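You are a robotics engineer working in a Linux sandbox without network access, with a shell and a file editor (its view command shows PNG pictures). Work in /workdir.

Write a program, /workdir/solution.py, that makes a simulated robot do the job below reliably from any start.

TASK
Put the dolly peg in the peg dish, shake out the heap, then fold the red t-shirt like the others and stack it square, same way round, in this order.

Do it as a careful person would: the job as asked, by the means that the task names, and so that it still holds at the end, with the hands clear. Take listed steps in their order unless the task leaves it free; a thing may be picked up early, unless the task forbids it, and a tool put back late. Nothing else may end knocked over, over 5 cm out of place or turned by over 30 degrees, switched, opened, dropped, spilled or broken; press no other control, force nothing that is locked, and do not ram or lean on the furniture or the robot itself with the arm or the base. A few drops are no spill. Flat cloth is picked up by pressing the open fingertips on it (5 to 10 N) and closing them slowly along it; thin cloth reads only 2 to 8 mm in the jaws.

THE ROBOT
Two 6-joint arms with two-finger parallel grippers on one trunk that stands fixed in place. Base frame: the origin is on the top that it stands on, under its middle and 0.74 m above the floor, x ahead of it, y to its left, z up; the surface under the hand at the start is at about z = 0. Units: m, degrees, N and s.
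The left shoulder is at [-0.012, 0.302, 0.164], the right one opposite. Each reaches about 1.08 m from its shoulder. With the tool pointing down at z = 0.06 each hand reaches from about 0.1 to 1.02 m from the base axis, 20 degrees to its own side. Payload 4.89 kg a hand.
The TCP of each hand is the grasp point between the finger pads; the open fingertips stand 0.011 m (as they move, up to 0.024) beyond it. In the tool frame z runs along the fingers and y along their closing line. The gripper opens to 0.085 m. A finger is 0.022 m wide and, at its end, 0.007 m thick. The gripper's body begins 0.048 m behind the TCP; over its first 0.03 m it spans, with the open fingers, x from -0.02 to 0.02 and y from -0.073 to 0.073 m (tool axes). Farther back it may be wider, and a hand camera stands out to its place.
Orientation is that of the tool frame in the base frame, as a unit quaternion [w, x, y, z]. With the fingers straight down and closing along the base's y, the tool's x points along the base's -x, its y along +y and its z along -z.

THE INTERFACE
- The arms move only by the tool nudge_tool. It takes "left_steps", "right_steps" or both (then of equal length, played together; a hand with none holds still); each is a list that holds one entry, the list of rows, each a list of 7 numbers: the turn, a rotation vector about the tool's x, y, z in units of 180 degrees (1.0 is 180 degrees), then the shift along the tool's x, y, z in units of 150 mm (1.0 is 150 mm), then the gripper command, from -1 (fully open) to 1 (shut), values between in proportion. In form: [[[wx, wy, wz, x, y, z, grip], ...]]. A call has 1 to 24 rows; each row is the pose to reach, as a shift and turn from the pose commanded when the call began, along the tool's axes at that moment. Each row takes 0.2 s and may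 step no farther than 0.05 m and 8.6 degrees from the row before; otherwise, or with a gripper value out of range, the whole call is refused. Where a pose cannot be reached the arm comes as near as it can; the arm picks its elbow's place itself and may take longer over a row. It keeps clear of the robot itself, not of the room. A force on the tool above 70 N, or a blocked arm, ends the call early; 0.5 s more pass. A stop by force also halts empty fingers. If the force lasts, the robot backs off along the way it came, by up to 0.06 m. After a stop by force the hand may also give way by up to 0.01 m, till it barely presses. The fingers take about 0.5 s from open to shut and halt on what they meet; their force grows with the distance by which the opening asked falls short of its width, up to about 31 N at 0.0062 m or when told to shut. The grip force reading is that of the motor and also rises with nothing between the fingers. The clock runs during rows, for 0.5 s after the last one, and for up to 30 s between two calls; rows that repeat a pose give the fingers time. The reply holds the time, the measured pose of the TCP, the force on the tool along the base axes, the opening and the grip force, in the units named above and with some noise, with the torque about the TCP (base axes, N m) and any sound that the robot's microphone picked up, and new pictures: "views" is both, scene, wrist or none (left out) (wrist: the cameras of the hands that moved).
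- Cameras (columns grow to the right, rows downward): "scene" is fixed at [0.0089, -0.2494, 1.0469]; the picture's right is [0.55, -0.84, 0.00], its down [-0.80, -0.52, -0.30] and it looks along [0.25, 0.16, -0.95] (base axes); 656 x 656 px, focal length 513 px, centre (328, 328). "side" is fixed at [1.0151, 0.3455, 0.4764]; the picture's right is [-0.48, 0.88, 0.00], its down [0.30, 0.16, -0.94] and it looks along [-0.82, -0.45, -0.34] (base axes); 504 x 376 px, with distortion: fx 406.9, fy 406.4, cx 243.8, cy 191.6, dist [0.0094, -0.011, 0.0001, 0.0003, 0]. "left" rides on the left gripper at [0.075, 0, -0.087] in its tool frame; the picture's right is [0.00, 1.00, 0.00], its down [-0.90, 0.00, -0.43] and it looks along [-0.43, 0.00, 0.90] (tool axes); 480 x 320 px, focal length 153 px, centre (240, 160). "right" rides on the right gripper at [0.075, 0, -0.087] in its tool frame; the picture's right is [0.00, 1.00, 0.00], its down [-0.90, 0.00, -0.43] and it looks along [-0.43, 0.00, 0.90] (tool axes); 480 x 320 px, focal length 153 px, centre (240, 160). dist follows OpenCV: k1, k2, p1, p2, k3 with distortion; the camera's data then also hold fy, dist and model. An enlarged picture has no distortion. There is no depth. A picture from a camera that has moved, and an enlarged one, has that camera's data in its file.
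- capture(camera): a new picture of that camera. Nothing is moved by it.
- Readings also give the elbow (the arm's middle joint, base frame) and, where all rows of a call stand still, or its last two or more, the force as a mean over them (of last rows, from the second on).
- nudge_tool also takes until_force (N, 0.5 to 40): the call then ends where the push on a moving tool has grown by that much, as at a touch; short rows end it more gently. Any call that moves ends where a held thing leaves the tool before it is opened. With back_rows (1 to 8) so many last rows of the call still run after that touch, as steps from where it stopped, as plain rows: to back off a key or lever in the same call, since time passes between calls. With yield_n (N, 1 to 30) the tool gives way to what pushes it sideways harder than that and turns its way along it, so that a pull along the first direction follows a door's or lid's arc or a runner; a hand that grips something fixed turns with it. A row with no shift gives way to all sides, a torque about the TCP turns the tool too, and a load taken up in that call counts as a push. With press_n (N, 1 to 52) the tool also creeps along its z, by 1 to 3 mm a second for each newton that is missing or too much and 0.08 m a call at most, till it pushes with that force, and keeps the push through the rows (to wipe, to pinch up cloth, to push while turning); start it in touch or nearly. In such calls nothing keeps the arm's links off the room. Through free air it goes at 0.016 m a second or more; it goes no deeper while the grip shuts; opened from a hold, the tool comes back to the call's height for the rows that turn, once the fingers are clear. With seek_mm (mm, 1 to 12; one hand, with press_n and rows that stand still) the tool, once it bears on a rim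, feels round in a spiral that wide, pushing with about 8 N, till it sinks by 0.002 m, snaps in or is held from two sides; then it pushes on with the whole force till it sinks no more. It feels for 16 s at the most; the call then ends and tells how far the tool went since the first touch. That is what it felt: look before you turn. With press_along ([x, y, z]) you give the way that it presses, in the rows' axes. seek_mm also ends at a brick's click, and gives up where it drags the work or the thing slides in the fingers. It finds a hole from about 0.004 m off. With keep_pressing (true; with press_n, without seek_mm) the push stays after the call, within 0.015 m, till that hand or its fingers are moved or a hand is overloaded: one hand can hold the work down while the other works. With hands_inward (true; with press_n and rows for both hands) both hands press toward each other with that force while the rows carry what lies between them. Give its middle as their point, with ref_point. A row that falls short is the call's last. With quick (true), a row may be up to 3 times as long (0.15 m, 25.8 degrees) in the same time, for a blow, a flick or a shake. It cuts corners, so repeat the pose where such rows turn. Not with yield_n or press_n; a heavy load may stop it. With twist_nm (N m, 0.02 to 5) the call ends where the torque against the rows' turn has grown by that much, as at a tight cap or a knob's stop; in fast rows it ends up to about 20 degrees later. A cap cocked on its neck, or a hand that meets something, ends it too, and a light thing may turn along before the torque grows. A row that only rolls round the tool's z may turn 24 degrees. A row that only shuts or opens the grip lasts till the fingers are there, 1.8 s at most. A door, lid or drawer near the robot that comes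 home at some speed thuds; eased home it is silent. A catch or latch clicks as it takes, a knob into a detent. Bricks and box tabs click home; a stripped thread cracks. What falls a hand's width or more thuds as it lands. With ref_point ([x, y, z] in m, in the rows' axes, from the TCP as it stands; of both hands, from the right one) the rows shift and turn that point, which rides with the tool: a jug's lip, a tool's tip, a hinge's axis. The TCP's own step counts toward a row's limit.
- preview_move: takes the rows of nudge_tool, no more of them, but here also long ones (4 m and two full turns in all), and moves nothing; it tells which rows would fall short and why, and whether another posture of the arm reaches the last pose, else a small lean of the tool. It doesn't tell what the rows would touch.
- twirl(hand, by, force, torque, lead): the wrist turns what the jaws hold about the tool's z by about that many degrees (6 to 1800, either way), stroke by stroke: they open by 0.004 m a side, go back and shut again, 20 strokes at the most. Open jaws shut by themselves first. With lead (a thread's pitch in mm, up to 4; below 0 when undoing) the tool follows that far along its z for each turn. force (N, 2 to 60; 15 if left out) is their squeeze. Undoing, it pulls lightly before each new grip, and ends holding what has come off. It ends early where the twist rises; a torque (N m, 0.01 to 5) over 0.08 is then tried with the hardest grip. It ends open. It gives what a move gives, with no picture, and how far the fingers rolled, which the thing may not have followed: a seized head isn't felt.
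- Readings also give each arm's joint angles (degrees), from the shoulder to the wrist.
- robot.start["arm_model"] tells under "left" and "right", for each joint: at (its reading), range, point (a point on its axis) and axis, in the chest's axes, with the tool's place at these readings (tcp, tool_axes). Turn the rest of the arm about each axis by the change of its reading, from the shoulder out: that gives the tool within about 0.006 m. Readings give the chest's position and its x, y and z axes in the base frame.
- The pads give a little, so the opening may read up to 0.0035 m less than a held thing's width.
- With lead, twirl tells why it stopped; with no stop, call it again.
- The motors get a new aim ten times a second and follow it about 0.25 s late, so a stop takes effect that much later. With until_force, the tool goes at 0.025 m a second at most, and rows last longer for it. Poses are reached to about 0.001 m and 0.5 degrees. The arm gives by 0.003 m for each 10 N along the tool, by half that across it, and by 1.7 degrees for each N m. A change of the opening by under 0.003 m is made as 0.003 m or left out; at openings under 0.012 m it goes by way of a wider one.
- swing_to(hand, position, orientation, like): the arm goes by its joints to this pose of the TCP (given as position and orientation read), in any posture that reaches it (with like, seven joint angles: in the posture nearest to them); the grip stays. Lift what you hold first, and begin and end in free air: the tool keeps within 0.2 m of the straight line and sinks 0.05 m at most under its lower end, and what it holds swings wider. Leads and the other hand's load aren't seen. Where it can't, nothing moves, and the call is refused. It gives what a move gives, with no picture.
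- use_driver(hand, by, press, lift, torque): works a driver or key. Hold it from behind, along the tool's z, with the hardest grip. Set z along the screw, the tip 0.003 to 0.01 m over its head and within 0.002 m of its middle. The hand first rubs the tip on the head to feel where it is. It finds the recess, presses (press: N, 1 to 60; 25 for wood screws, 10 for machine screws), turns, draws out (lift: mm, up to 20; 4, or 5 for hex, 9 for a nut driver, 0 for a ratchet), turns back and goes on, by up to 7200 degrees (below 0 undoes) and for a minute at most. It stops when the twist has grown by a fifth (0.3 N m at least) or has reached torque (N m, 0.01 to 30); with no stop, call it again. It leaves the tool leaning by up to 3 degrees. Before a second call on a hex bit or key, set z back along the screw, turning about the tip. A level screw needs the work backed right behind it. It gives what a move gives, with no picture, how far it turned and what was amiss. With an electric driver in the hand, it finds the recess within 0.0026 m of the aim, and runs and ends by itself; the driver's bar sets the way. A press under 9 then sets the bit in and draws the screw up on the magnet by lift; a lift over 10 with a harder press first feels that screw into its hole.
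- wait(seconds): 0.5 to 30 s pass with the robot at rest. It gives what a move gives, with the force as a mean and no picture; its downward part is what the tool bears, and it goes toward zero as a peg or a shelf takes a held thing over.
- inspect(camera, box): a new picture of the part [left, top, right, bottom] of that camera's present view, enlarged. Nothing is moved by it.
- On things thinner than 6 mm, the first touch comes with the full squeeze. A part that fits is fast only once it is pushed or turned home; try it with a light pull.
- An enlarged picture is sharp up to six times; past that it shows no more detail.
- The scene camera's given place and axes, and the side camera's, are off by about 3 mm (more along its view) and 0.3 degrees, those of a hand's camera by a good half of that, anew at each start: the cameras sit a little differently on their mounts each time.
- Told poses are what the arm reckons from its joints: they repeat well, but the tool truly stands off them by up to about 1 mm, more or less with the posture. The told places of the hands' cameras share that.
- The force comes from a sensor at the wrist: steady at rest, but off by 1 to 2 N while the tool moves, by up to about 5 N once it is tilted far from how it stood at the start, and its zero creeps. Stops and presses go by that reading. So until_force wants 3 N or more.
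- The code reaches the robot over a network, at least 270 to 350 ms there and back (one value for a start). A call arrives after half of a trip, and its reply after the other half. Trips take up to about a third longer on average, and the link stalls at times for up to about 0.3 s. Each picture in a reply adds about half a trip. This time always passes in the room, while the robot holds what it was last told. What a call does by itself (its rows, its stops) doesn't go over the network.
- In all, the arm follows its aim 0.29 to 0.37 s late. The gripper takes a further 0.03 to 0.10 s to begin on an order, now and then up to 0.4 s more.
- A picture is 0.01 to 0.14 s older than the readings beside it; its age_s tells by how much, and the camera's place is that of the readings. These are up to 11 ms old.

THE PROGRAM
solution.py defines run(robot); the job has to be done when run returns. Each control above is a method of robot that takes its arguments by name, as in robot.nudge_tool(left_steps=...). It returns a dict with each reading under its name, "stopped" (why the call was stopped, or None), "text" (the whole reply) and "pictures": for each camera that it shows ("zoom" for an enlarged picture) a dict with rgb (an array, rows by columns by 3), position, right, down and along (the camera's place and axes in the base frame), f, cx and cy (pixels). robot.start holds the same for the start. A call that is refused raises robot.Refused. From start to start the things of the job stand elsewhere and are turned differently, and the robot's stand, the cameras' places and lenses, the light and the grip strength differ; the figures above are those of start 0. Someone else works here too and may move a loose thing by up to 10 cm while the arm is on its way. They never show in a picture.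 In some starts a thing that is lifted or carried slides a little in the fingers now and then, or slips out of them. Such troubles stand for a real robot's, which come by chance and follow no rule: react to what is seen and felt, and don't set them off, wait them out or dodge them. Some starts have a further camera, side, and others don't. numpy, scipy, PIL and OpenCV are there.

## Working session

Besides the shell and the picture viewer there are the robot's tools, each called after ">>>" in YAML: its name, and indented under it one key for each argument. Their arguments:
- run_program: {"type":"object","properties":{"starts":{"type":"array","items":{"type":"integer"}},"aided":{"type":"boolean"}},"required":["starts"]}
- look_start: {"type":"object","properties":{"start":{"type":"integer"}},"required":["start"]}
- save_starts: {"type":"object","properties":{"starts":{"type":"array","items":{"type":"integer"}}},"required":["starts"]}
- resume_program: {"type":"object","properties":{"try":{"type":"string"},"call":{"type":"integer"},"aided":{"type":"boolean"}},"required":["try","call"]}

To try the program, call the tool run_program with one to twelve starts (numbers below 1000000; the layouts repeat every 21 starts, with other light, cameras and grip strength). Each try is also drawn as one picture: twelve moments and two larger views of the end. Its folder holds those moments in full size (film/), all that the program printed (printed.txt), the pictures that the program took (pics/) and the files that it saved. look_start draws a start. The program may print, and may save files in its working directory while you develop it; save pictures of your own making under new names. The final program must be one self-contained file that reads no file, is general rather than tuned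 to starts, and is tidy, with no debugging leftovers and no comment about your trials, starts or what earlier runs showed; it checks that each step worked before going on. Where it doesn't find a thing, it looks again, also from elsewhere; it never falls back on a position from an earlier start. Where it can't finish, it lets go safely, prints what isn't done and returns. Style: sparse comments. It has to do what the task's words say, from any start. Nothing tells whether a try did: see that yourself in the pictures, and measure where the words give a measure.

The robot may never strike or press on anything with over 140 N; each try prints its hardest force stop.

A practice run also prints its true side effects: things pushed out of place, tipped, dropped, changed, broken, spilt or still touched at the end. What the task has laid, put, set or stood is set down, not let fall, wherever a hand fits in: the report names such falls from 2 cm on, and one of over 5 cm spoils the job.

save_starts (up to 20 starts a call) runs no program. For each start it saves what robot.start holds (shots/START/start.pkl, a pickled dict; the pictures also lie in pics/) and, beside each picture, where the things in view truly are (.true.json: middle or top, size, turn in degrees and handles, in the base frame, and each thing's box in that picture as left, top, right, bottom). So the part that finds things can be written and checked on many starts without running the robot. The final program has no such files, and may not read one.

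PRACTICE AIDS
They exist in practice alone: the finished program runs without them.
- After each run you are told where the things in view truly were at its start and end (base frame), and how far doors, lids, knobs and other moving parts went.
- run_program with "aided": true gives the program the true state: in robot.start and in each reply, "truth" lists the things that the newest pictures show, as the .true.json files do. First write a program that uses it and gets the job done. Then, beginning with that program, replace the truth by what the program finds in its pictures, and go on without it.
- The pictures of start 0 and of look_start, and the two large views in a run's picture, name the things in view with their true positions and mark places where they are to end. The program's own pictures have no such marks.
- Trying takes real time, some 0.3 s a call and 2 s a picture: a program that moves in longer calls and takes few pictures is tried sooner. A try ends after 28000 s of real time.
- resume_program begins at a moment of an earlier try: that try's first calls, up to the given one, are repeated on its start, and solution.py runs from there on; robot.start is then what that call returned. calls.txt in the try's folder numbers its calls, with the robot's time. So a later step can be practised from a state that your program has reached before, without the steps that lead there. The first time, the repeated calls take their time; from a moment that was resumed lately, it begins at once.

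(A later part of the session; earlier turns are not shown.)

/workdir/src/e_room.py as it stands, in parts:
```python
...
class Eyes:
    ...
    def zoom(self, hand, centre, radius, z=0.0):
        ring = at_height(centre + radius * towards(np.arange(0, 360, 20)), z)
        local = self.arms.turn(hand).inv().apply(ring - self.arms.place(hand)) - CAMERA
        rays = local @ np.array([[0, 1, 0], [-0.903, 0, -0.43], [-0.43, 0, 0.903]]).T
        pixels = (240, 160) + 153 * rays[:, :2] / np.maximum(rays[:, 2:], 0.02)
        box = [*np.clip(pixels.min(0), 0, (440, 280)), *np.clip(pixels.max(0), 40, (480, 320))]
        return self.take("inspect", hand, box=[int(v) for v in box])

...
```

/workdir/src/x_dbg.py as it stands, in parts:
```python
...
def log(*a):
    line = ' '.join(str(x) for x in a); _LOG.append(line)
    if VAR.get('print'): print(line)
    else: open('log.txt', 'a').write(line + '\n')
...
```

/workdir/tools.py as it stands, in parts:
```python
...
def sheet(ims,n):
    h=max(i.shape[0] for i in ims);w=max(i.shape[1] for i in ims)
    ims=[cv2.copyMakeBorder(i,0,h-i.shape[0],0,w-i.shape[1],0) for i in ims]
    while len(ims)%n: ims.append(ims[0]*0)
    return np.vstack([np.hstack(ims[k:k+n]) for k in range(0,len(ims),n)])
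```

>>> run_program:
  starts: [0,1,2,5,8,10,12,14,20,3,6,17]
  aided: true

```text
start 0: the program ran to its end; ended at 798 s after 274 calls; force stops 0; side effects: none; picture: runs/014_start0/film.png
truly, at the start (base frame, m): dolly peg middle [0.318, 0.229, 0.016], turned -53.0 degrees; peg dish top [0.31, 0.09, 0.012], turned -90.0 degrees; red t-shirt middle [0.305, -0.455, 0.032], its own corners (two of the hem, then the upper outer ends) [[0.289, -0.466, 0.021], [0.31, -0.468, 0.001], [0.316, -0.393, 0.001], [0.343, -0.555, 0.007]], the middle of its top edge [0.368, -0.45, 0.001], 20% lying open; peg dish middle [0.31, 0.09, 0.02], turned -90.0 degrees; peg board middle [0.31, 0.15, 0.004], turned -90.0 degrees
truly, at the end (base frame, m): dolly peg middle [0.313, 0.092, 0.02], turned -90.0 degrees; peg dish top [0.31, 0.09, 0.012], turned -90.0 degrees; red t-shirt middle [0.422, -0.134, 0.005], its own corners (two of the hem, then the upper outer ends) [[0.39, -0.408, 0.015], [0.66, -0.251, 0.01], [0.579, 0.072, 0.002], [0.241, -0.167, 0.022]], the middle of its top edge [0.336, 0.023, 0.01], 90% lying open; peg dish middle [0.31, 0.09, 0.02], turned -90.0 degrees; peg board middle [0.31, 0.15, 0.004], turned -90.0 degrees; folded yellow t-shirt middle [0.115, 0.189, 0.039], turned -97.0 degrees; folded blue t-shirt middle [0.112, 0.174, 0.018], turned -99.0 degrees; linen board middle [0.113, 0.184, 0.004], turned -98.0 degrees
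Not done: the shirt would not lie open

start 1: the program ran to its end; ended at 805 s after 293 calls; force stops 1, the hardest at 70 N; side effects: none; picture: runs/014_start1/film.png
truly, at the start (base frame, m): dolly peg middle [0.31, -0.331, 0.016], turned -28.0 degrees; peg dish top [0.308, -0.205, 0.012], turned 62.0 degrees; red t-shirt middle [0.359, 0.355, 0.032], its own corners (two of the hem, then the upper outer ends) [[0.377, 0.361, 0.021], [0.358, 0.369, 0.001], [0.331, 0.298, 0.001], [0.349, 0.462, 0.007]], the middle of its top edge [0.297, 0.367, 0.001], 20% lying open; folded yellow t-shirt middle [0.555, -0.202, 0.039], turned 91.0 degrees; folded blue t-shirt middle [0.556, -0.194, 0.018], turned 89.0 degrees; linen board middle [0.556, -0.197, 0.004], turned 90.0 degrees; peg board middle [0.337, -0.208, 0.004], turned 81.0 degrees; peg dish middle [0.308, -0.205, 0.02], turned 62.0 degrees
truly, at the end (base frame, m): dolly peg middle [0.315, -0.205, 0.02], turned -118.0 degrees; peg dish top [0.313, -0.205, 0.012], turned 60.0 degrees; red t-shirt middle [0.55, -0.195, 0.065], its own corners (two of the hem, then the upper outer ends) [[0.433, -0.248, 0.054], [0.442, -0.116, 0.052], [0.568, -0.129, 0.058], [0.565, -0.246, 0.081]], the middle of its top edge [0.467, -0.193, 0.069], 26% lying open; folded yellow t-shirt middle [0.555, -0.202, 0.039], turned 91.0 degrees; folded blue t-shirt middle [0.556, -0.194, 0.018], turned 89.0 degrees; linen board middle [0.556, -0.197, 0.004], turned 90.0 degrees; peg board middle [0.342, -0.212, 0.004], turned 80.0 degrees; peg dish middle [0.313, -0.205, 0.02], turned 60.0 degrees

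start 2: the program ran to its end; ended at 319 s after 120 calls; force stops 0; side effects: none; picture: runs/014_start2/film.png
truly, at the start (base frame, m): dolly peg middle [0.101, -0.084, 0.016], turned -136.0 degrees; peg dish top [0.228, 0.051, 0.012], turned 42.0 degrees; red t-shirt middle [0.614, 0.416, 0.032], its own corners (two of the hem, then the upper outer ends) [[0.632, 0.41, 0.021], [0.622, 0.428, 0.001], [0.558, 0.387, 0.001], [0.67, 0.507, 0.007]], the middle of its top edge [0.572, 0.462, 0.001], 20% lying open; peg dish middle [0.228, 0.051, 0.02], turned 42.0 degrees; folded yellow t-shirt middle [0.289, -0.19, 0.039], turned 45.0 degrees; peg board middle [0.183, 0.011, 0.004], turned 42.0 degrees; folded blue t-shirt middle [0.297, -0.185, 0.018], turned 42.0 degrees; linen board middle [0.294, -0.188, 0.004], turned 44.0 degrees
truly, at the end (base frame, m): dolly peg middle [0.228, 0.045, 0.02], turned -138.0 degrees; peg dish top [0.228, 0.05, 0.012], turned 42.0 degrees; red t-shirt middle [0.296, -0.191, 0.065], its own corners (two of the hem, then the upper outer ends) [[0.225, -0.103, 0.066], [0.153, -0.186, 0.02], [0.29, -0.225, 0.055], [0.3, -0.204, 0.067]], the middle of its top edge [0.243, -0.107, 0.07], 28% lying open; folded yellow t-shirt middle [0.289, -0.19, 0.039], turned 45.0 degrees; folded blue t-shirt middle [0.297, -0.185, 0.018], turned 42.0 degrees; linen board middle [0.294, -0.188, 0.004], turned 44.0 degrees; peg dish middle [0.228, 0.05, 0.02], turned 42.0 degrees; peg board middle [0.183, 0.011, 0.004], turned 42.0 degrees

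start 5: the program ran to its end; ended at 175 s after 85 calls; force stops 0; side effects: none; picture: runs/014_start5/film.png
truly, at the start (base frame, m): dolly peg middle [0.135, 0.116, 0.008], turned -87.0 degrees; peg dish top [0.27, 0.274, 0.012], turned 113.0 degrees; red t-shirt middle [0.602, 0.602, 0.032], its own corners (two of the hem, then the upper outer ends) [[0.617, 0.588, 0.021], [0.614, 0.61, 0.001], [0.54, 0.597, 0.001], [0.69, 0.663, 0.007]], the middle of its top edge [0.582, 0.661, 0.001], 19% lying open; folded yellow t-shirt middle [0.393, 0.046, 0.039], turned 43.0 degrees; folded blue t-shirt middle [0.401, 0.052, 0.018], turned 41.0 degrees; linen board middle [0.397, 0.048, 0.004], turned 42.0 degrees; peg board middle [0.287, 0.252, 0.004], turned 39.0 degrees; peg dish middle [0.27, 0.274, 0.02], turned 113.0 degrees
truly, at the end (base frame, m): dolly peg middle [0.284, 0.275, 0.02], turned -72.0 degrees; peg dish top [0.275, 0.277, 0.012], turned 113.0 degrees; red t-shirt middle [0.602, 0.602, 0.032], its own corners (two of the hem, then the upper outer ends) [[0.617, 0.588, 0.021], [0.614, 0.61, 0.001], [0.54, 0.597, 0.001], [0.69, 0.663, 0.007]], the middle of its top edge [0.582, 0.661, 0.001], 19% lying open; peg dish middle [0.275, 0.277, 0.02], turned 113.0 degrees; peg board middle [0.287, 0.252, 0.004], turned 39.0 degrees; folded yellow t-shirt middle [0.393, 0.046, 0.039], turned 43.0 degrees; folded blue t-shirt middle [0.401, 0.052, 0.018], turned 41.0 degrees; linen board middle [0.397, 0.048, 0.004], turned 42.0 degrees
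Not done: the peg could not be set in the dish

start 8: the program ran to its end; ended at 370 s after 143 calls; force stops 0; side effects: none; picture: runs/014_start8/film.png
truly, at the start (base frame, m): dolly peg middle [0.234, -0.26, 0.016], turned 97.0 degrees; peg dish top [0.235, -0.127, 0.012], turned 89.0 degrees; red t-shirt middle [0.288, 0.374, 0.032], its own corners (two of the hem, then the upper outer ends) [[0.304, 0.384, 0.021], [0.283, 0.387, 0.001], [0.275, 0.312, 0.001], [0.253, 0.475, 0.007]], the middle of its top edge [0.225, 0.371, 0.001], 20% lying open; folded yellow t-shirt middle [0.424, -0.211, 0.039], turned 89.0 degrees; folded blue t-shirt middle [0.425, -0.201, 0.018], turned 86.0 degrees; linen board middle [0.425, -0.206, 0.004], turned 88.0 degrees; peg dish middle [0.235, -0.127, 0.02], turned 89.0 degrees; peg board middle [0.234, -0.187, 0.004], turned 89.0 degrees
truly, at the end (base frame, m): dolly peg middle [0.234, -0.137, 0.02], turned 89.0 degrees; peg dish top [0.234, -0.137, 0.012], turned 89.0 degrees; red t-shirt middle [0.417, -0.198, 0.06], its own corners (two of the hem, then the upper outer ends) [[0.299, -0.242, 0.071], [0.314, -0.103, 0.014], [0.468, -0.153, 0.063], [0.422, -0.218, 0.057]], the middle of its top edge [0.348, -0.193, 0.077], 30% lying open; folded yellow t-shirt middle [0.424, -0.211, 0.039], turned 89.0 degrees; folded blue t-shirt middle [0.425, -0.201, 0.018], turned 86.0 degrees; linen board middle [0.425, -0.206, 0.004], turned 88.0 degrees; peg dish middle [0.234, -0.137, 0.02], turned 89.0 degrees; peg board middle [0.234, -0.187, 0.004], turned 89.0 degrees
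Not done: the shirt does not lie square on the pile

start 10: the program ran to its end; ended at 438 s after 172 calls; force stops 0; side effects: child tee is still touched; picture: runs/014_start10/film.png
truly, at the start (base frame, m): dolly peg middle [0.06, -0.108, 0.016], turned 134.0 degrees; peg dish top [0.147, -0.056, 0.012], turned 45.0 degrees; red t-shirt middle [0.458, 0.348, 0.032], its own corners (two of the hem, then the upper outer ends) [[0.477, 0.347, 0.021], [0.462, 0.361, 0.001], [0.412, 0.304, 0.001], [0.487, 0.451, 0.007]], the middle of its top edge [0.405, 0.381, 0.001], 19% lying open
truly, at the end (base frame, m): dolly peg middle [0.148, -0.055, 0.02], turned 45.0 degrees; peg dish top [0.147, -0.056, 0.012], turned 45.0 degrees; red t-shirt middle [0.2, -0.258, 0.065], its own corners (two of the hem, then the upper outer ends) [[0.134, -0.163, 0.072], [0.062, -0.252, 0.047], [0.199, -0.298, 0.057], [0.227, -0.223, 0.086]], the middle of its top edge [0.163, -0.206, 0.09], 26% lying open; folded yellow t-shirt middle [0.213, -0.261, 0.039], turned 54.0 degrees; folded blue t-shirt middle [0.213, -0.257, 0.018], turned 52.0 degrees; linen board middle [0.217, -0.257, 0.004], turned 53.0 degrees; peg board middle [0.105, -0.099, 0.004], turned 45.0 degrees; peg dish middle [0.147, -0.056, 0.02], turned 45.0 degrees
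Not done: the shirt does not lie square on the pile

start 12: the program ran to its end; ended at 540 s after 198 calls; force stops 0; side effects: none; picture: runs/014_start12/film.png
truly, at the start (base frame, m): dolly peg middle [0.013, -0.153, 0.008], turned -25.0 degrees; peg dish top [0.199, -0.021, 0.012], turned 34.0 degrees; red t-shirt middle [0.54, 0.28, 0.032], its own corners (two of the hem, then the upper outer ends) [[0.559, 0.28, 0.021], [0.543, 0.294, 0.001], [0.496, 0.235, 0.001], [0.563, 0.385, 0.007]], the middle of its top edge [0.485, 0.311, 0.001], 19% lying open; peg dish middle [0.199, -0.021, 0.02], turned 34.0 degrees; folded yellow t-shirt middle [0.279, -0.222, 0.039], turned 46.0 degrees; folded blue t-shirt middle [0.285, -0.216, 0.018], turned 43.0 degrees; linen board middle [0.283, -0.219, 0.004], turned 45.0 degrees; peg board middle [0.15, -0.055, 0.004], turned 34.0 degrees
truly, at the end (base frame, m): dolly peg middle [0.195, -0.022, 0.02], turned 34.0 degrees; peg dish top [0.199, -0.021, 0.012], turned 34.0 degrees; red t-shirt middle [0.277, -0.22, 0.066], its own corners (two of the hem, then the upper outer ends) [[0.134, -0.193, 0.035], [0.242, -0.104, 0.051], [0.322, -0.163, 0.057], [0.267, -0.271, 0.059]], the middle of its top edge [0.223, -0.157, 0.061], 27% lying open; folded yellow t-shirt middle [0.279, -0.222, 0.039], turned 46.0 degrees; folded blue t-shirt middle [0.285, -0.216, 0.018], turned 43.0 degrees; linen board middle [0.283, -0.219, 0.004], turned 45.0 degrees; peg dish middle [0.199, -0.021, 0.02], turned 34.0 degrees; peg board middle [0.15, -0.055, 0.004], turned 34.0 degrees

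start 14: the program ran to its end; ended at 777 s after 294 calls; force stops 0; side effects: none; picture: runs/014_start14/film.png
truly, at the start (base frame, m): dolly peg middle [0.002, -0.178, 0.016], turned -113.0 degrees; peg dish top [0.134, -0.057, 0.012], turned 45.0 degrees; red t-shirt middle [0.491, 0.27, 0.032], its own corners (two of the hem, then the upper outer ends) [[0.507, 0.258, 0.021], [0.502, 0.279, 0.001], [0.429, 0.26, 0.001], [0.573, 0.34, 0.007]], the middle of its top edge [0.466, 0.327, 0.001], 20% lying open; folded yellow t-shirt middle [0.248, -0.225, 0.039], turned 52.0 degrees; folded blue t-shirt middle [0.249, -0.221, 0.018], turned 49.0 degrees; peg dish middle [0.134, -0.057, 0.02], turned 45.0 degrees; linen board middle [0.252, -0.222, 0.004], turned 50.0 degrees
truly, at the end (base frame, m): dolly peg middle [0.134, -0.06, 0.02], turned -135.0 degrees; peg dish top [0.134, -0.057, 0.012], turned 45.0 degrees; red t-shirt middle [0.508, 0.177, 0.005], its own corners (two of the hem, then the upper outer ends) [[0.526, -0.097, 0.002], [0.289, 0.078, 0.002], [0.43, 0.321, 0.001], [0.67, 0.193, 0.001]], the middle of its top edge [0.601, 0.343, 0.002], 91% lying open
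Not done: the shirt would not lie open

start 20: the program ran to its end; ended at 837 s after 318 calls; force stops 4, the hardest at 96 N; side effects: none; picture: runs/014_start20/film.png
truly, at the start (base frame, m): dolly peg middle [0.209, 0.118, 0.016], turned 67.0 degrees; peg dish top [0.341, 0.226, 0.012], turned 49.0 degrees; red t-shirt middle [0.682, 0.63, 0.032], its own corners (two of the hem, then the upper outer ends) [[0.698, 0.619, 0.021], [0.693, 0.639, 0.001], [0.621, 0.615, 0.001], [0.759, 0.704, 0.007]], the middle of its top edge [0.653, 0.685, 0.001], 20% lying open; folded yellow t-shirt middle [0.483, 0.091, 0.039], turned 48.0 degrees; folded blue t-shirt middle [0.487, 0.097, 0.018], turned 46.0 degrees; linen board middle [0.488, 0.094, 0.004], turned 47.0 degrees; peg board middle [0.302, 0.181, 0.004], turned 49.0 degrees; peg dish middle [0.341, 0.226, 0.02], turned 49.0 degrees
truly, at the end (base frame, m): dolly peg middle [0.347, 0.225, 0.02], turned 52.0 degrees; peg dish top [0.345, 0.224, 0.012], turned 52.0 degrees; red t-shirt middle [0.667, 0.447, 0.01], its own corners (two of the hem, then the upper outer ends) [[0.708, 0.667, 0.013], [0.519, 0.496, 0.004], [0.656, 0.171, 0.01], [0.743, 0.642, 0.008]], the middle of its top edge [0.638, 0.412, 0.002], 48% lying open; folded yellow t-shirt middle [0.529, 0.153, 0.039], turned 41.0 degrees; folded blue t-shirt middle [0.51, 0.131, 0.018], turned 48.0 degrees; linen board middle [0.487, 0.094, 0.004], turned 47.0 degrees; peg dish middle [0.345, 0.224, 0.02], turned 52.0 degrees; peg board middle [0.309, 0.176, 0.004], turned 52.0 degrees
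Not done: the shirt would not lie open

start 3: the program ran to its end; ended at 276 s after 115 calls; force stops 0; side effects: none; picture: runs/014_start3/film.png
truly, at the start (base frame, m): dolly peg middle [0.396, -0.307, 0.016], turned 104.0 degrees; peg dish top [0.382, -0.175, 0.012], turned 96.0 degrees; red t-shirt middle [0.295, 0.345, 0.032], its own corners (two of the hem, then the upper outer ends) [[0.313, 0.353, 0.021], [0.293, 0.359, 0.001], [0.275, 0.286, 0.001], [0.274, 0.45, 0.007]], the middle of its top edge [0.233, 0.35, 0.001], 19% lying open; folded yellow t-shirt middle [0.602, -0.26, 0.039], turned 90.0 degrees; folded blue t-shirt middle [0.603, -0.25, 0.018], turned 87.0 degrees; linen board middle [0.603, -0.255, 0.004], turned 88.0 degrees; peg dish middle [0.382, -0.175, 0.02], turned 96.0 degrees; peg board middle [0.389, -0.235, 0.004], turned 96.0 degrees
truly, at the end (base frame, m): dolly peg middle [0.383, -0.174, 0.02], turned 96.0 degrees; peg dish top [0.382, -0.175, 0.012], turned 96.0 degrees; red t-shirt middle [0.602, -0.266, 0.063], its own corners (two of the hem, then the upper outer ends) [[0.482, -0.306, 0.065], [0.49, -0.239, 0.056], [0.597, -0.285, 0.055], [0.623, -0.333, 0.063]], the middle of its top edge [0.515, -0.264, 0.065], 28% lying open; folded yellow t-shirt middle [0.602, -0.26, 0.039], turned 90.0 degrees; folded blue t-shirt middle [0.603, -0.25, 0.018], turned 87.0 degrees; linen board middle [0.603, -0.255, 0.004], turned 88.0 degrees; peg board middle [0.389, -0.235, 0.004], turned 96.0 degrees

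start 6: the program ran to its end; ended at 389 s after 152 calls; force stops 0; side effects: none; picture: runs/014_start6/film.png
truly, at the start (base frame, m): dolly peg middle [0.435, -0.353, 0.016], turned 95.0 degrees; peg dish top [0.406, -0.177, 0.012], turned 91.0 degrees; red t-shirt middle [0.394, 0.281, 0.032], its own corners (two of the hem, then the upper outer ends) [[0.413, 0.285, 0.021], [0.394, 0.296, 0.001], [0.36, 0.228, 0.001], [0.396, 0.389, 0.007]], the middle of its top edge [0.334, 0.3, 0.001], 19% lying open; folded yellow t-shirt middle [0.603, -0.161, 0.039], turned 95.0 degrees; folded blue t-shirt middle [0.601, -0.155, 0.018], turned 92.0 degrees; linen board middle [0.604, -0.156, 0.004], turned 93.0 degrees; peg dish middle [0.406, -0.177, 0.02], turned 91.0 degrees; peg board middle [0.407, -0.237, 0.004], turned 91.0 degrees
truly, at the end (base frame, m): dolly peg middle [0.405, -0.177, 0.02], turned 91.0 degrees; peg dish top [0.405, -0.177, 0.012], turned 91.0 degrees; red t-shirt middle [0.458, 0.261, 0.009], its own corners (two of the hem, then the upper outer ends) [[0.562, 0.062, 0.007], [0.403, 0.054, 0.002], [0.453, 0.393, 0.01], [0.344, 0.333, 0.024]], the middle of its top edge [0.409, 0.448, 0.002], 47% lying open
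Not done: the shirt does not lie square on the pile

start 17: the program ran to its end; ended at 488 s after 191 calls; force stops 2, the hardest at 70 N; side effects: none; picture: runs/014_start17/film.png
truly, at the start (base frame, m): dolly peg middle [0.056, -0.094, 0.016], turned -105.0 degrees; peg dish top [0.159, -0.03, 0.012], turned 42.0 degrees; red t-shirt middle [0.443, 0.362, 0.032], its own corners (two of the hem, then the upper outer ends) [[0.463, 0.361, 0.021], [0.447, 0.376, 0.001], [0.397, 0.319, 0.001], [0.473, 0.466, 0.007]], the middle of its top edge [0.39, 0.396, 0.001], 20% lying open
truly, at the end (base frame, m): dolly peg middle [0.162, -0.033, 0.02], turned -138.0 degrees; peg dish top [0.16, -0.031, 0.012], turned 42.0 degrees; red t-shirt middle [0.23, -0.25, 0.062], its own corners (two of the hem, then the upper outer ends) [[0.135, -0.18, 0.061], [0.22, -0.11, 0.01], [0.221, -0.289, 0.07], [0.249, -0.275, 0.056]], the middle of its top edge [0.158, -0.184, 0.066], 29% lying open; folded yellow t-shirt middle [0.223, -0.252, 0.039], turned 43.0 degrees; folded blue t-shirt middle [0.232, -0.245, 0.018], turned 40.0 degrees; linen board middle [0.228, -0.25, 0.004], turned 42.0 degrees; peg dish middle [0.16, -0.031, 0.02], turned 42.0 degrees; peg board middle [0.115, -0.07, 0.004], turned 42.0 degrees
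Not done: the shirt does not lie square on the pile
```

```bash
cd /workdir && cat sh.py && for s in 3 2; do echo "== $s"; grep -v "score\|peg plan\|costs" runs/014_start$s/log.txt | cut -c1-260; done
```

```text
import sys,glob,cv2
from tools import *
# sh.py run pattern ncol scale
run,pat=sys.argv[1],sys.argv[2]; n=int(sys.argv[3]); h=int(sys.argv[4])
fs=[]
for r in run.split(','):
    g=[]
    for p in pat.split(','): g+=glob.glob(f'runs/{r}/{p}')
    fs+=sorted(g)
ims=[]
for f in fs:
    im=cv2.imread(f); s=h/max(im.shape[:2]); im=cv2.resize(im,None,fx=s,fy=s,interpolation=cv2.INTER_AREA)
    cv2.putText(im,f.split('/')[1].split('start')[-1]+':'+f.split('/')[-1][:-4],(3,14),0,.5,(0,255,255),1); ims.append(im)
cv2.imwrite('v/a.jpg',sheet(ims,n),[1,90]); print(len(ims))
== 3
   pile [ 0.603 -0.26 ] 179 [0.217 0.179 0.913 0.189 0.001]
   peg grasp [  0.397  -0.307   0.009 -76.      0.      0.      0.034] 0.0161
   peg down [  0.382  -0.175   0.013 -84.      0.      0.      0.   ] 0.0161
handedness [20. 18. 12.  7. 92. 59. 77. 60.]
see 56 [  0.295   0.355 179.507   0.211   0.192] 0.029 [(0.19, 0.103)]
   fit 1.51 flat 3.76 fault 0.210 [  0.32   0.43 162.82 269.88  -0.  ]
trail left [0.375 0.276] [0.63 0.4 ] [ 0.3  -0.03]
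   pinched {'left': ([0.376, 0.276, 0.005], [-57.0, 0.0, 0.0], 0.0036, 7.6)}
see 90 [ 0.413  0.111 73.133  0.361  0.211] 0.048 [(0.34, 0.048)]
   fit 0.57 flat 1.93 fault 0.103 [  0.48   0.08  51.99 270.1   -0.  ]
trail left [0.537 0.245] [0.63 0.4 ] [ 0.3  -0.03]
   pinched {'left': ([0.538, 0.245, 0.002], [-120.0, 0.0, 0.0], 0.0055, 7.0)}
see 124 [ 0.373  0.123 39.737  0.46   0.184] 0.057 [(0.41, 0.064)]
   fit 0.35 flat 1.44 fault 0.145 [ 0.33  0.19 60.2  90.08 -0.  ]
ends [85, 91, 6, 2]
lay [0.36 0.12] 56 0.428 -> [0.36 0.19] 165.0 -1 75
   pinched {'left': ([0.486, 0.295, 0.005], [70.0, 0.0, 0.0], 0.0024, 8.4), 'right': ([0.244, -0.059, 0.001], [62.0, 0.0, 0.0], 0.0029, 9.8)}
   stretched 0.489
see 156 [ 0.456  0.187 69.432  0.497  0.272] 0.092 [(0.63, 0.025)]
   fit 0.06 flat 0.60 fault 0.118 [  0.39   0.23 311.09 211.14   0.05]
shoulder [2, 20, 14, 39]
lay [0.5 0.1] 41 0.25 -> [0.66 0.16] 15.0 1 105
   pinched {'left': ([0.594, 0.186, 0.002], [-113.0, 0.0, 0.0], 0.0024, 7.3), 'right': ([0.405, 0.023, 0.002], [18.0, 0.0, 0.0], 0.0024, 7.2)}
see 182 [  0.503   0.118 103.18    0.482   0.432] 0.138 [(0.93, 0.022)]
   fit 0.06 flat 0.07 fault 0.011 [  0.51   0.13  11.68 206.44   0.24]
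   neckline 0.021
   foldable 1 0.034 0.055
fold 1 left [0.3   0.227]
   pinched {'left': ([0.544, 0.363, 0.002], [26.0, 0.0, 0.0], 0.0024, 7.1)}
see 198 [0.506 0.081 0.943 0.432 0.351] 0.11 [(0.76, 0.03)]
   edges [[0.155, 0.126, 0.086, 0.089, 0.091], [-0.148, -0.147, -0.15, -0.247, -0.208]]
fold 1 left [0.316 0.09 ]
   pinched {'left': ([0.586, 0.23, 0.004], [12.0, 0.0, 0.0], 0.0031, 6.6)}
see 212 [0.523 0.109 3.416 0.421 0.36 ] 0.11 [(0.76, 0.028)]
   edges [[0.107, 0.164, 0.123, 0.124, 0.133], [-0.123, -0.126, -0.121, -0.207, -0.198]]
fold 1 left [0.321 0.127]
   pinched {'left': ([0.584, 0.269, 0.004], [18.0, 0.0, 0.0], 0.0036, 7.7)}
see 227 [  0.534   0.122 171.331   0.412   0.32 ] 0.099 [(0.68, 0.033)]
   edges [[-0.016, 0.182, 0.126, 0.084, 0.07], [-0.111, -0.121, -0.119, -0.198, -0.203]]
fold -1 right [ 0.321 -0.207]
   pinched {'right': ([0.648, -0.045, 0.002], [-19.0, 0.0, 0.0], 0.0019, 8.2)}
see 243 [0.539 0.143 1.238 0.415 0.305] 0.085 [(0.59, 0.039)]
   edges [[-0.052, 0.183, 0.128, 0.097, 0.103], [-0.112, -0.102, -0.085, -0.077, -0.087]]
stack [0.711 0.179] 91 width 0.155 length 0.394 off -0.006
   pinched {'left': ([0.711, 0.256, 0.005], [-79.0, -4.0, -13.0], 0.0036, 7.0), 'right': ([0.711, 0.103, 0.004], [-79.0, -8.0, 11.0], 0.0036, 8.0)}
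see 275 [  0.592  -0.263 175.917   0.215   0.194] 0.037 [(0.28, 0.098)]
stacked [ 0.014  0.016 -0.017  0.004] collar 0.117 fill 0.87
== 2
   pile [ 0.29  -0.191] 136 [ 0.219  0.181  0.908  0.174 -0.022]
   peg grasp [ 0.105 -0.083  0.009 44.     0.     0.     0.034] 0.0158
   peg down [ 0.231  0.047  0.012 42.     0.     0.     0.   ] 0.0158
handedness [  9. 111.  15. 108.  29. 154.  33. 159.]
see 58 [  0.622   0.421 136.256   0.212   0.193] 0.03 [(0.2, 0.103)]
   fit 1.40 flat 3.70 fault 0.207 [  0.72   0.39 102.3  270.1   -0.  ]
trail left [0.656 0.5  ] [ 0.46 -0.05] [0.6  0.48]
   pinched {'left': ([0.655, 0.499, 0.004], [84.0, 0.0, 0.0], 0.0063, 7.2)}
see 94 [ 0.565  0.222 58.34   0.491  0.238] 0.077 [(0.52, 0.04)]
   fit 0.10 flat 0.83 fault 0.090 [  0.47   0.27   3.95 144.51   0.02]
ends [1, 4, 139, 148]
lay [0.49 0.27] 62 0.46 -> [0.66 0.1 ] 322.5 1 52
   pinched {'left': ([0.597, 0.473, 0.002], [80.0, 0.0, 0.0], 0.0043, 6.9), 'right': ([0.381, 0.067, 0.003], [54.0, 0.0, 0.0], 0.002, 6.9)}
   stretched 0.515
see 124 [ 0.587  0.187 48.497  0.514  0.31 ] 0.092 [(0.63, 0.031)]
   fit 0.07 flat 0.60 fault 0.123 [  0.65   0.13  99.26 222.23   0.06]
shoulder [28, 60, -2, 17]
lay [0.62 0.29] 7 0.247 -> [0.74 0.14] 337.5 1 68
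   pinched {'left': ([0.74, 0.305, 0.002], [-22.0, 0.0, 0.0], 0.0023, 6.4), 'right': ([0.496, 0.278, 0.002], [30.0, 0.0, 0.0], 0.0023, 7.6)}
see 151 [  0.595   0.217 157.073   0.428   0.398] 0.133 [(0.9, 0.029)]
   fit 0.06 flat 0.08 fault 0.012 [  0.6    0.2  338.22 273.11   0.19]
   neckline 0.053
facing 1 [(40, -1), (71, 1), (76, -1), (154, 1)] 12
lay [0.75 0.15] 67 0.255 -> [0.57 0.35] 75.0 -1 -15
   pinched {'left': ([0.804, 0.264, 0.002], [90.0, 0.0, 0.0], 0.0023, 8.5), 'right': ([0.704, 0.032, 0.002], [53.0, 0.0, 0.0], 0.0026, 7.3)}
see 182 [ 0.528  0.196 76.507  0.426  0.423] 0.134 [(0.9, 0.033)]
   fit 0.05 flat 0.07 fault 0.015 [  0.54   0.2   75.29 292.65   0.22]
   neckline 0.068
facing 1 [(84, -1), (94, 1), (100, -1), (15, 1)] 12
lay [0.57 0.36] -15 0.252 -> [0.74 0.14] 337.5 1 68
   pinched {'left': ([0.697, 0.33, 0.002], [-32.0, 0.0, 0.0], 0.0026, 6.7), 'right': ([0.453, 0.395, 0.004], [2.0, 6.0, 10.0], 0.002, 6.3)}
see 210 [  0.612   0.222 156.404   0.435   0.429] 0.139 [(0.93, 0.029)]
   fit 0.03 flat 0.05 fault 0.008 [  0.61   0.2  337.05 277.34   0.2 ]
   neckline 0.008
   foldable 2 0.005 0.099
fold 1 left [0.306 0.22 ]
   pinched {'left': ([0.773, 0.369, 0.002], [1.0, 0.0, 0.0], 0.0026, 8.1)}
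see 226 [  0.579   0.152 159.252   0.44    0.282] 0.099 [(0.67, 0.029)]
   edges [[0.075, 0.07, 0.07, 0.074, 0.081], [-0.159, -0.157, -0.172, -0.198, -0.183]]
fold -1 right [ 0.301 -0.196]
   pinched {'right': ([0.611, 0.003, 0.004], [-11.0, 0.0, 0.0], 0.0023, 6.6)}
see 245 [  0.613   0.187 169.452   0.431   0.232] 0.073 [(0.51, 0.04)]
   edges [[0.063, 0.073, 0.081, 0.089, 0.096], [-0.109, -0.145, -0.087, -0.075, -0.08]]
fold -1 right [ 0.32  -0.077]
   pinched {'right': ([0.677, 0.104, 0.005], [-30.0, 0.0, 0.0], 0.0033, 7.2)}
see 263 [  0.62    0.142 162.432   0.421   0.234] 0.077 [(0.53, 0.036)]
   edges [[0.039, 0.046, 0.036, 0.033, 0.036], [-0.023, -0.179, -0.157, -0.144, -0.151]]
fold -1 right [ 0.302 -0.143]
   pinched {'right': ([0.635, 0.05, 0.007], [-15.0, 0.0, 0.0], 0.002, 6.6)}
see 282 [  0.651   0.159 174.803   0.429   0.232] 0.07 [(0.49, 0.05)]
   edges [[0.023, 0.049, 0.062, 0.07, 0.077], [-0.023, -0.168, -0.148, -0.08, -0.084]]
stack [0.812 0.115] 63 width 0.148 length 0.402 off 0.010
   pinched {'left': ([0.844, 0.181, 0.004], [68.0, -10.0, -9.0], 0.0043, 6.4), 'right': ([0.78, 0.052, -0.003], [68.0, -1.0, 13.0], 0.002, 4.5)}
see 318 [  0.283  -0.185 133.246   0.215   0.209] 0.039 [(0.28, 0.095)]
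stacked [ 0.005  0.015 -0.008  0.017] collar 0.056 fill 0.86
```

View /workdir/runs/014_start3/film.png

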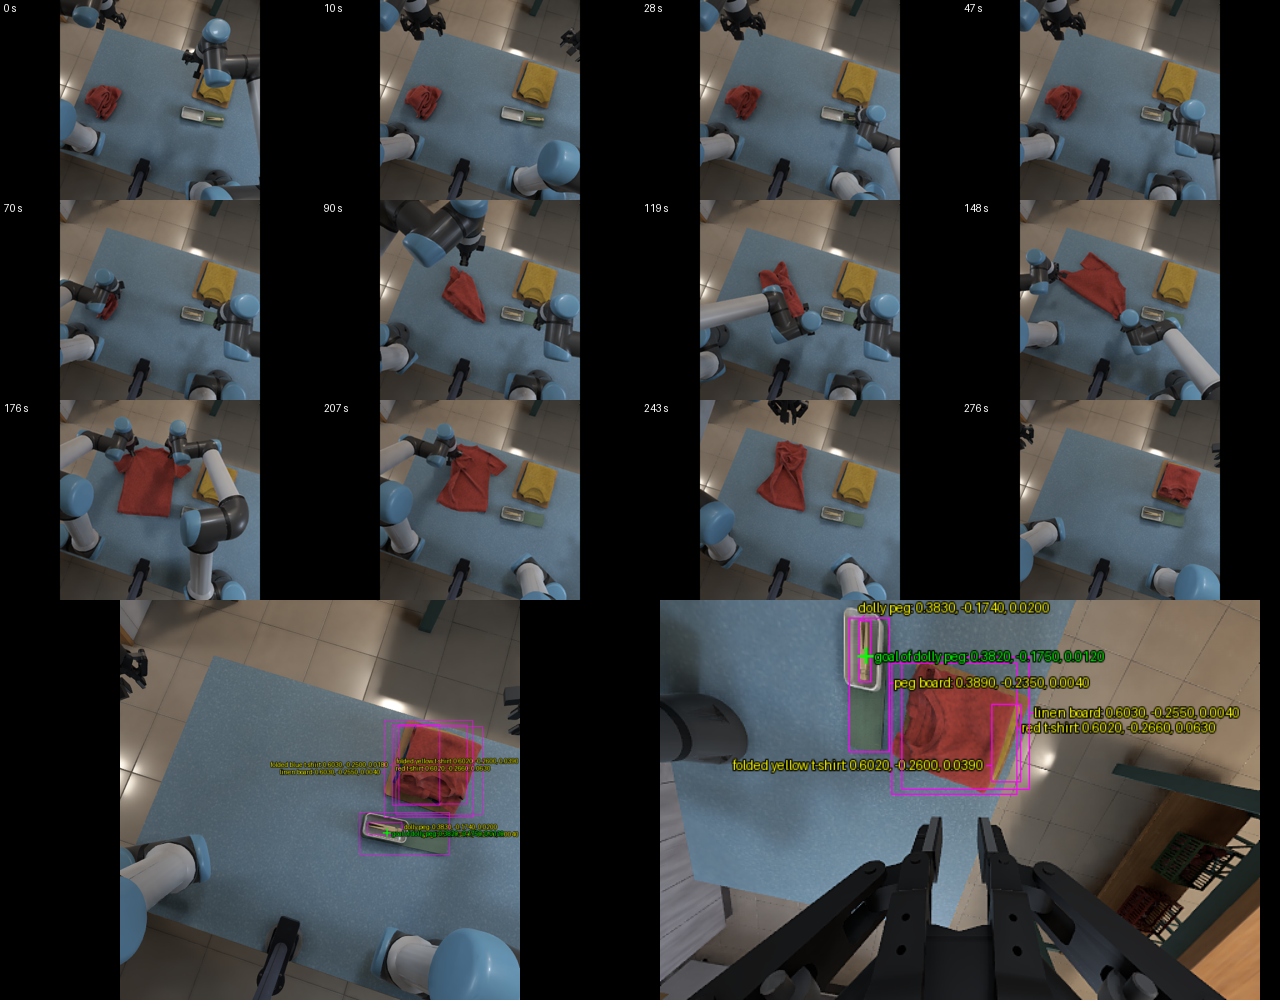

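```bash
cd /workdir && cat > lg.sh <<'E'
# lg.sh run start
grep -v "score\|peg plan\|costs\|pinched" runs/$1_start$2/log.txt | cut -c1-${3:-200}
E
cat > zs.py <<'E'
import sys,glob,cv2,os
from tools import *
# zs.py run_start first_call ncol size [last]
run=sys.argv[1]; a=int(sys.argv[2]); n=int(sys.argv[3]); h=int(sys.argv[4]); b=int(sys.argv[5]) if len(sys.argv)>5 else 9999
T={int(l.split()[0]):l.split()[1] for l in open(f'runs/{run}/calls.txt')}
ims=[]
for f in sorted(glob.glob(f'runs/{run}/pics/*zoom.png')):
    k=int(os.path.basename(f)[:3])
    if not a<=k<=b: continue
    im=cv2.imread(f); s=h/max(im.shape[:2]); im=cv2.resize(im,None,fx=s,fy=s,interpolation=cv2.INTER_AREA)
    cv2.putText(im,f'{k} t{T.get(k)}',(3,14),0,.5,(0,255,255),1); ims.append(im)
cv2.imwrite('v/a.jpg',sheet(ims,n),[1,88]); print(len(ims))
E
python3 zs.py 014_start2 25 5 330
```

```text
15
```

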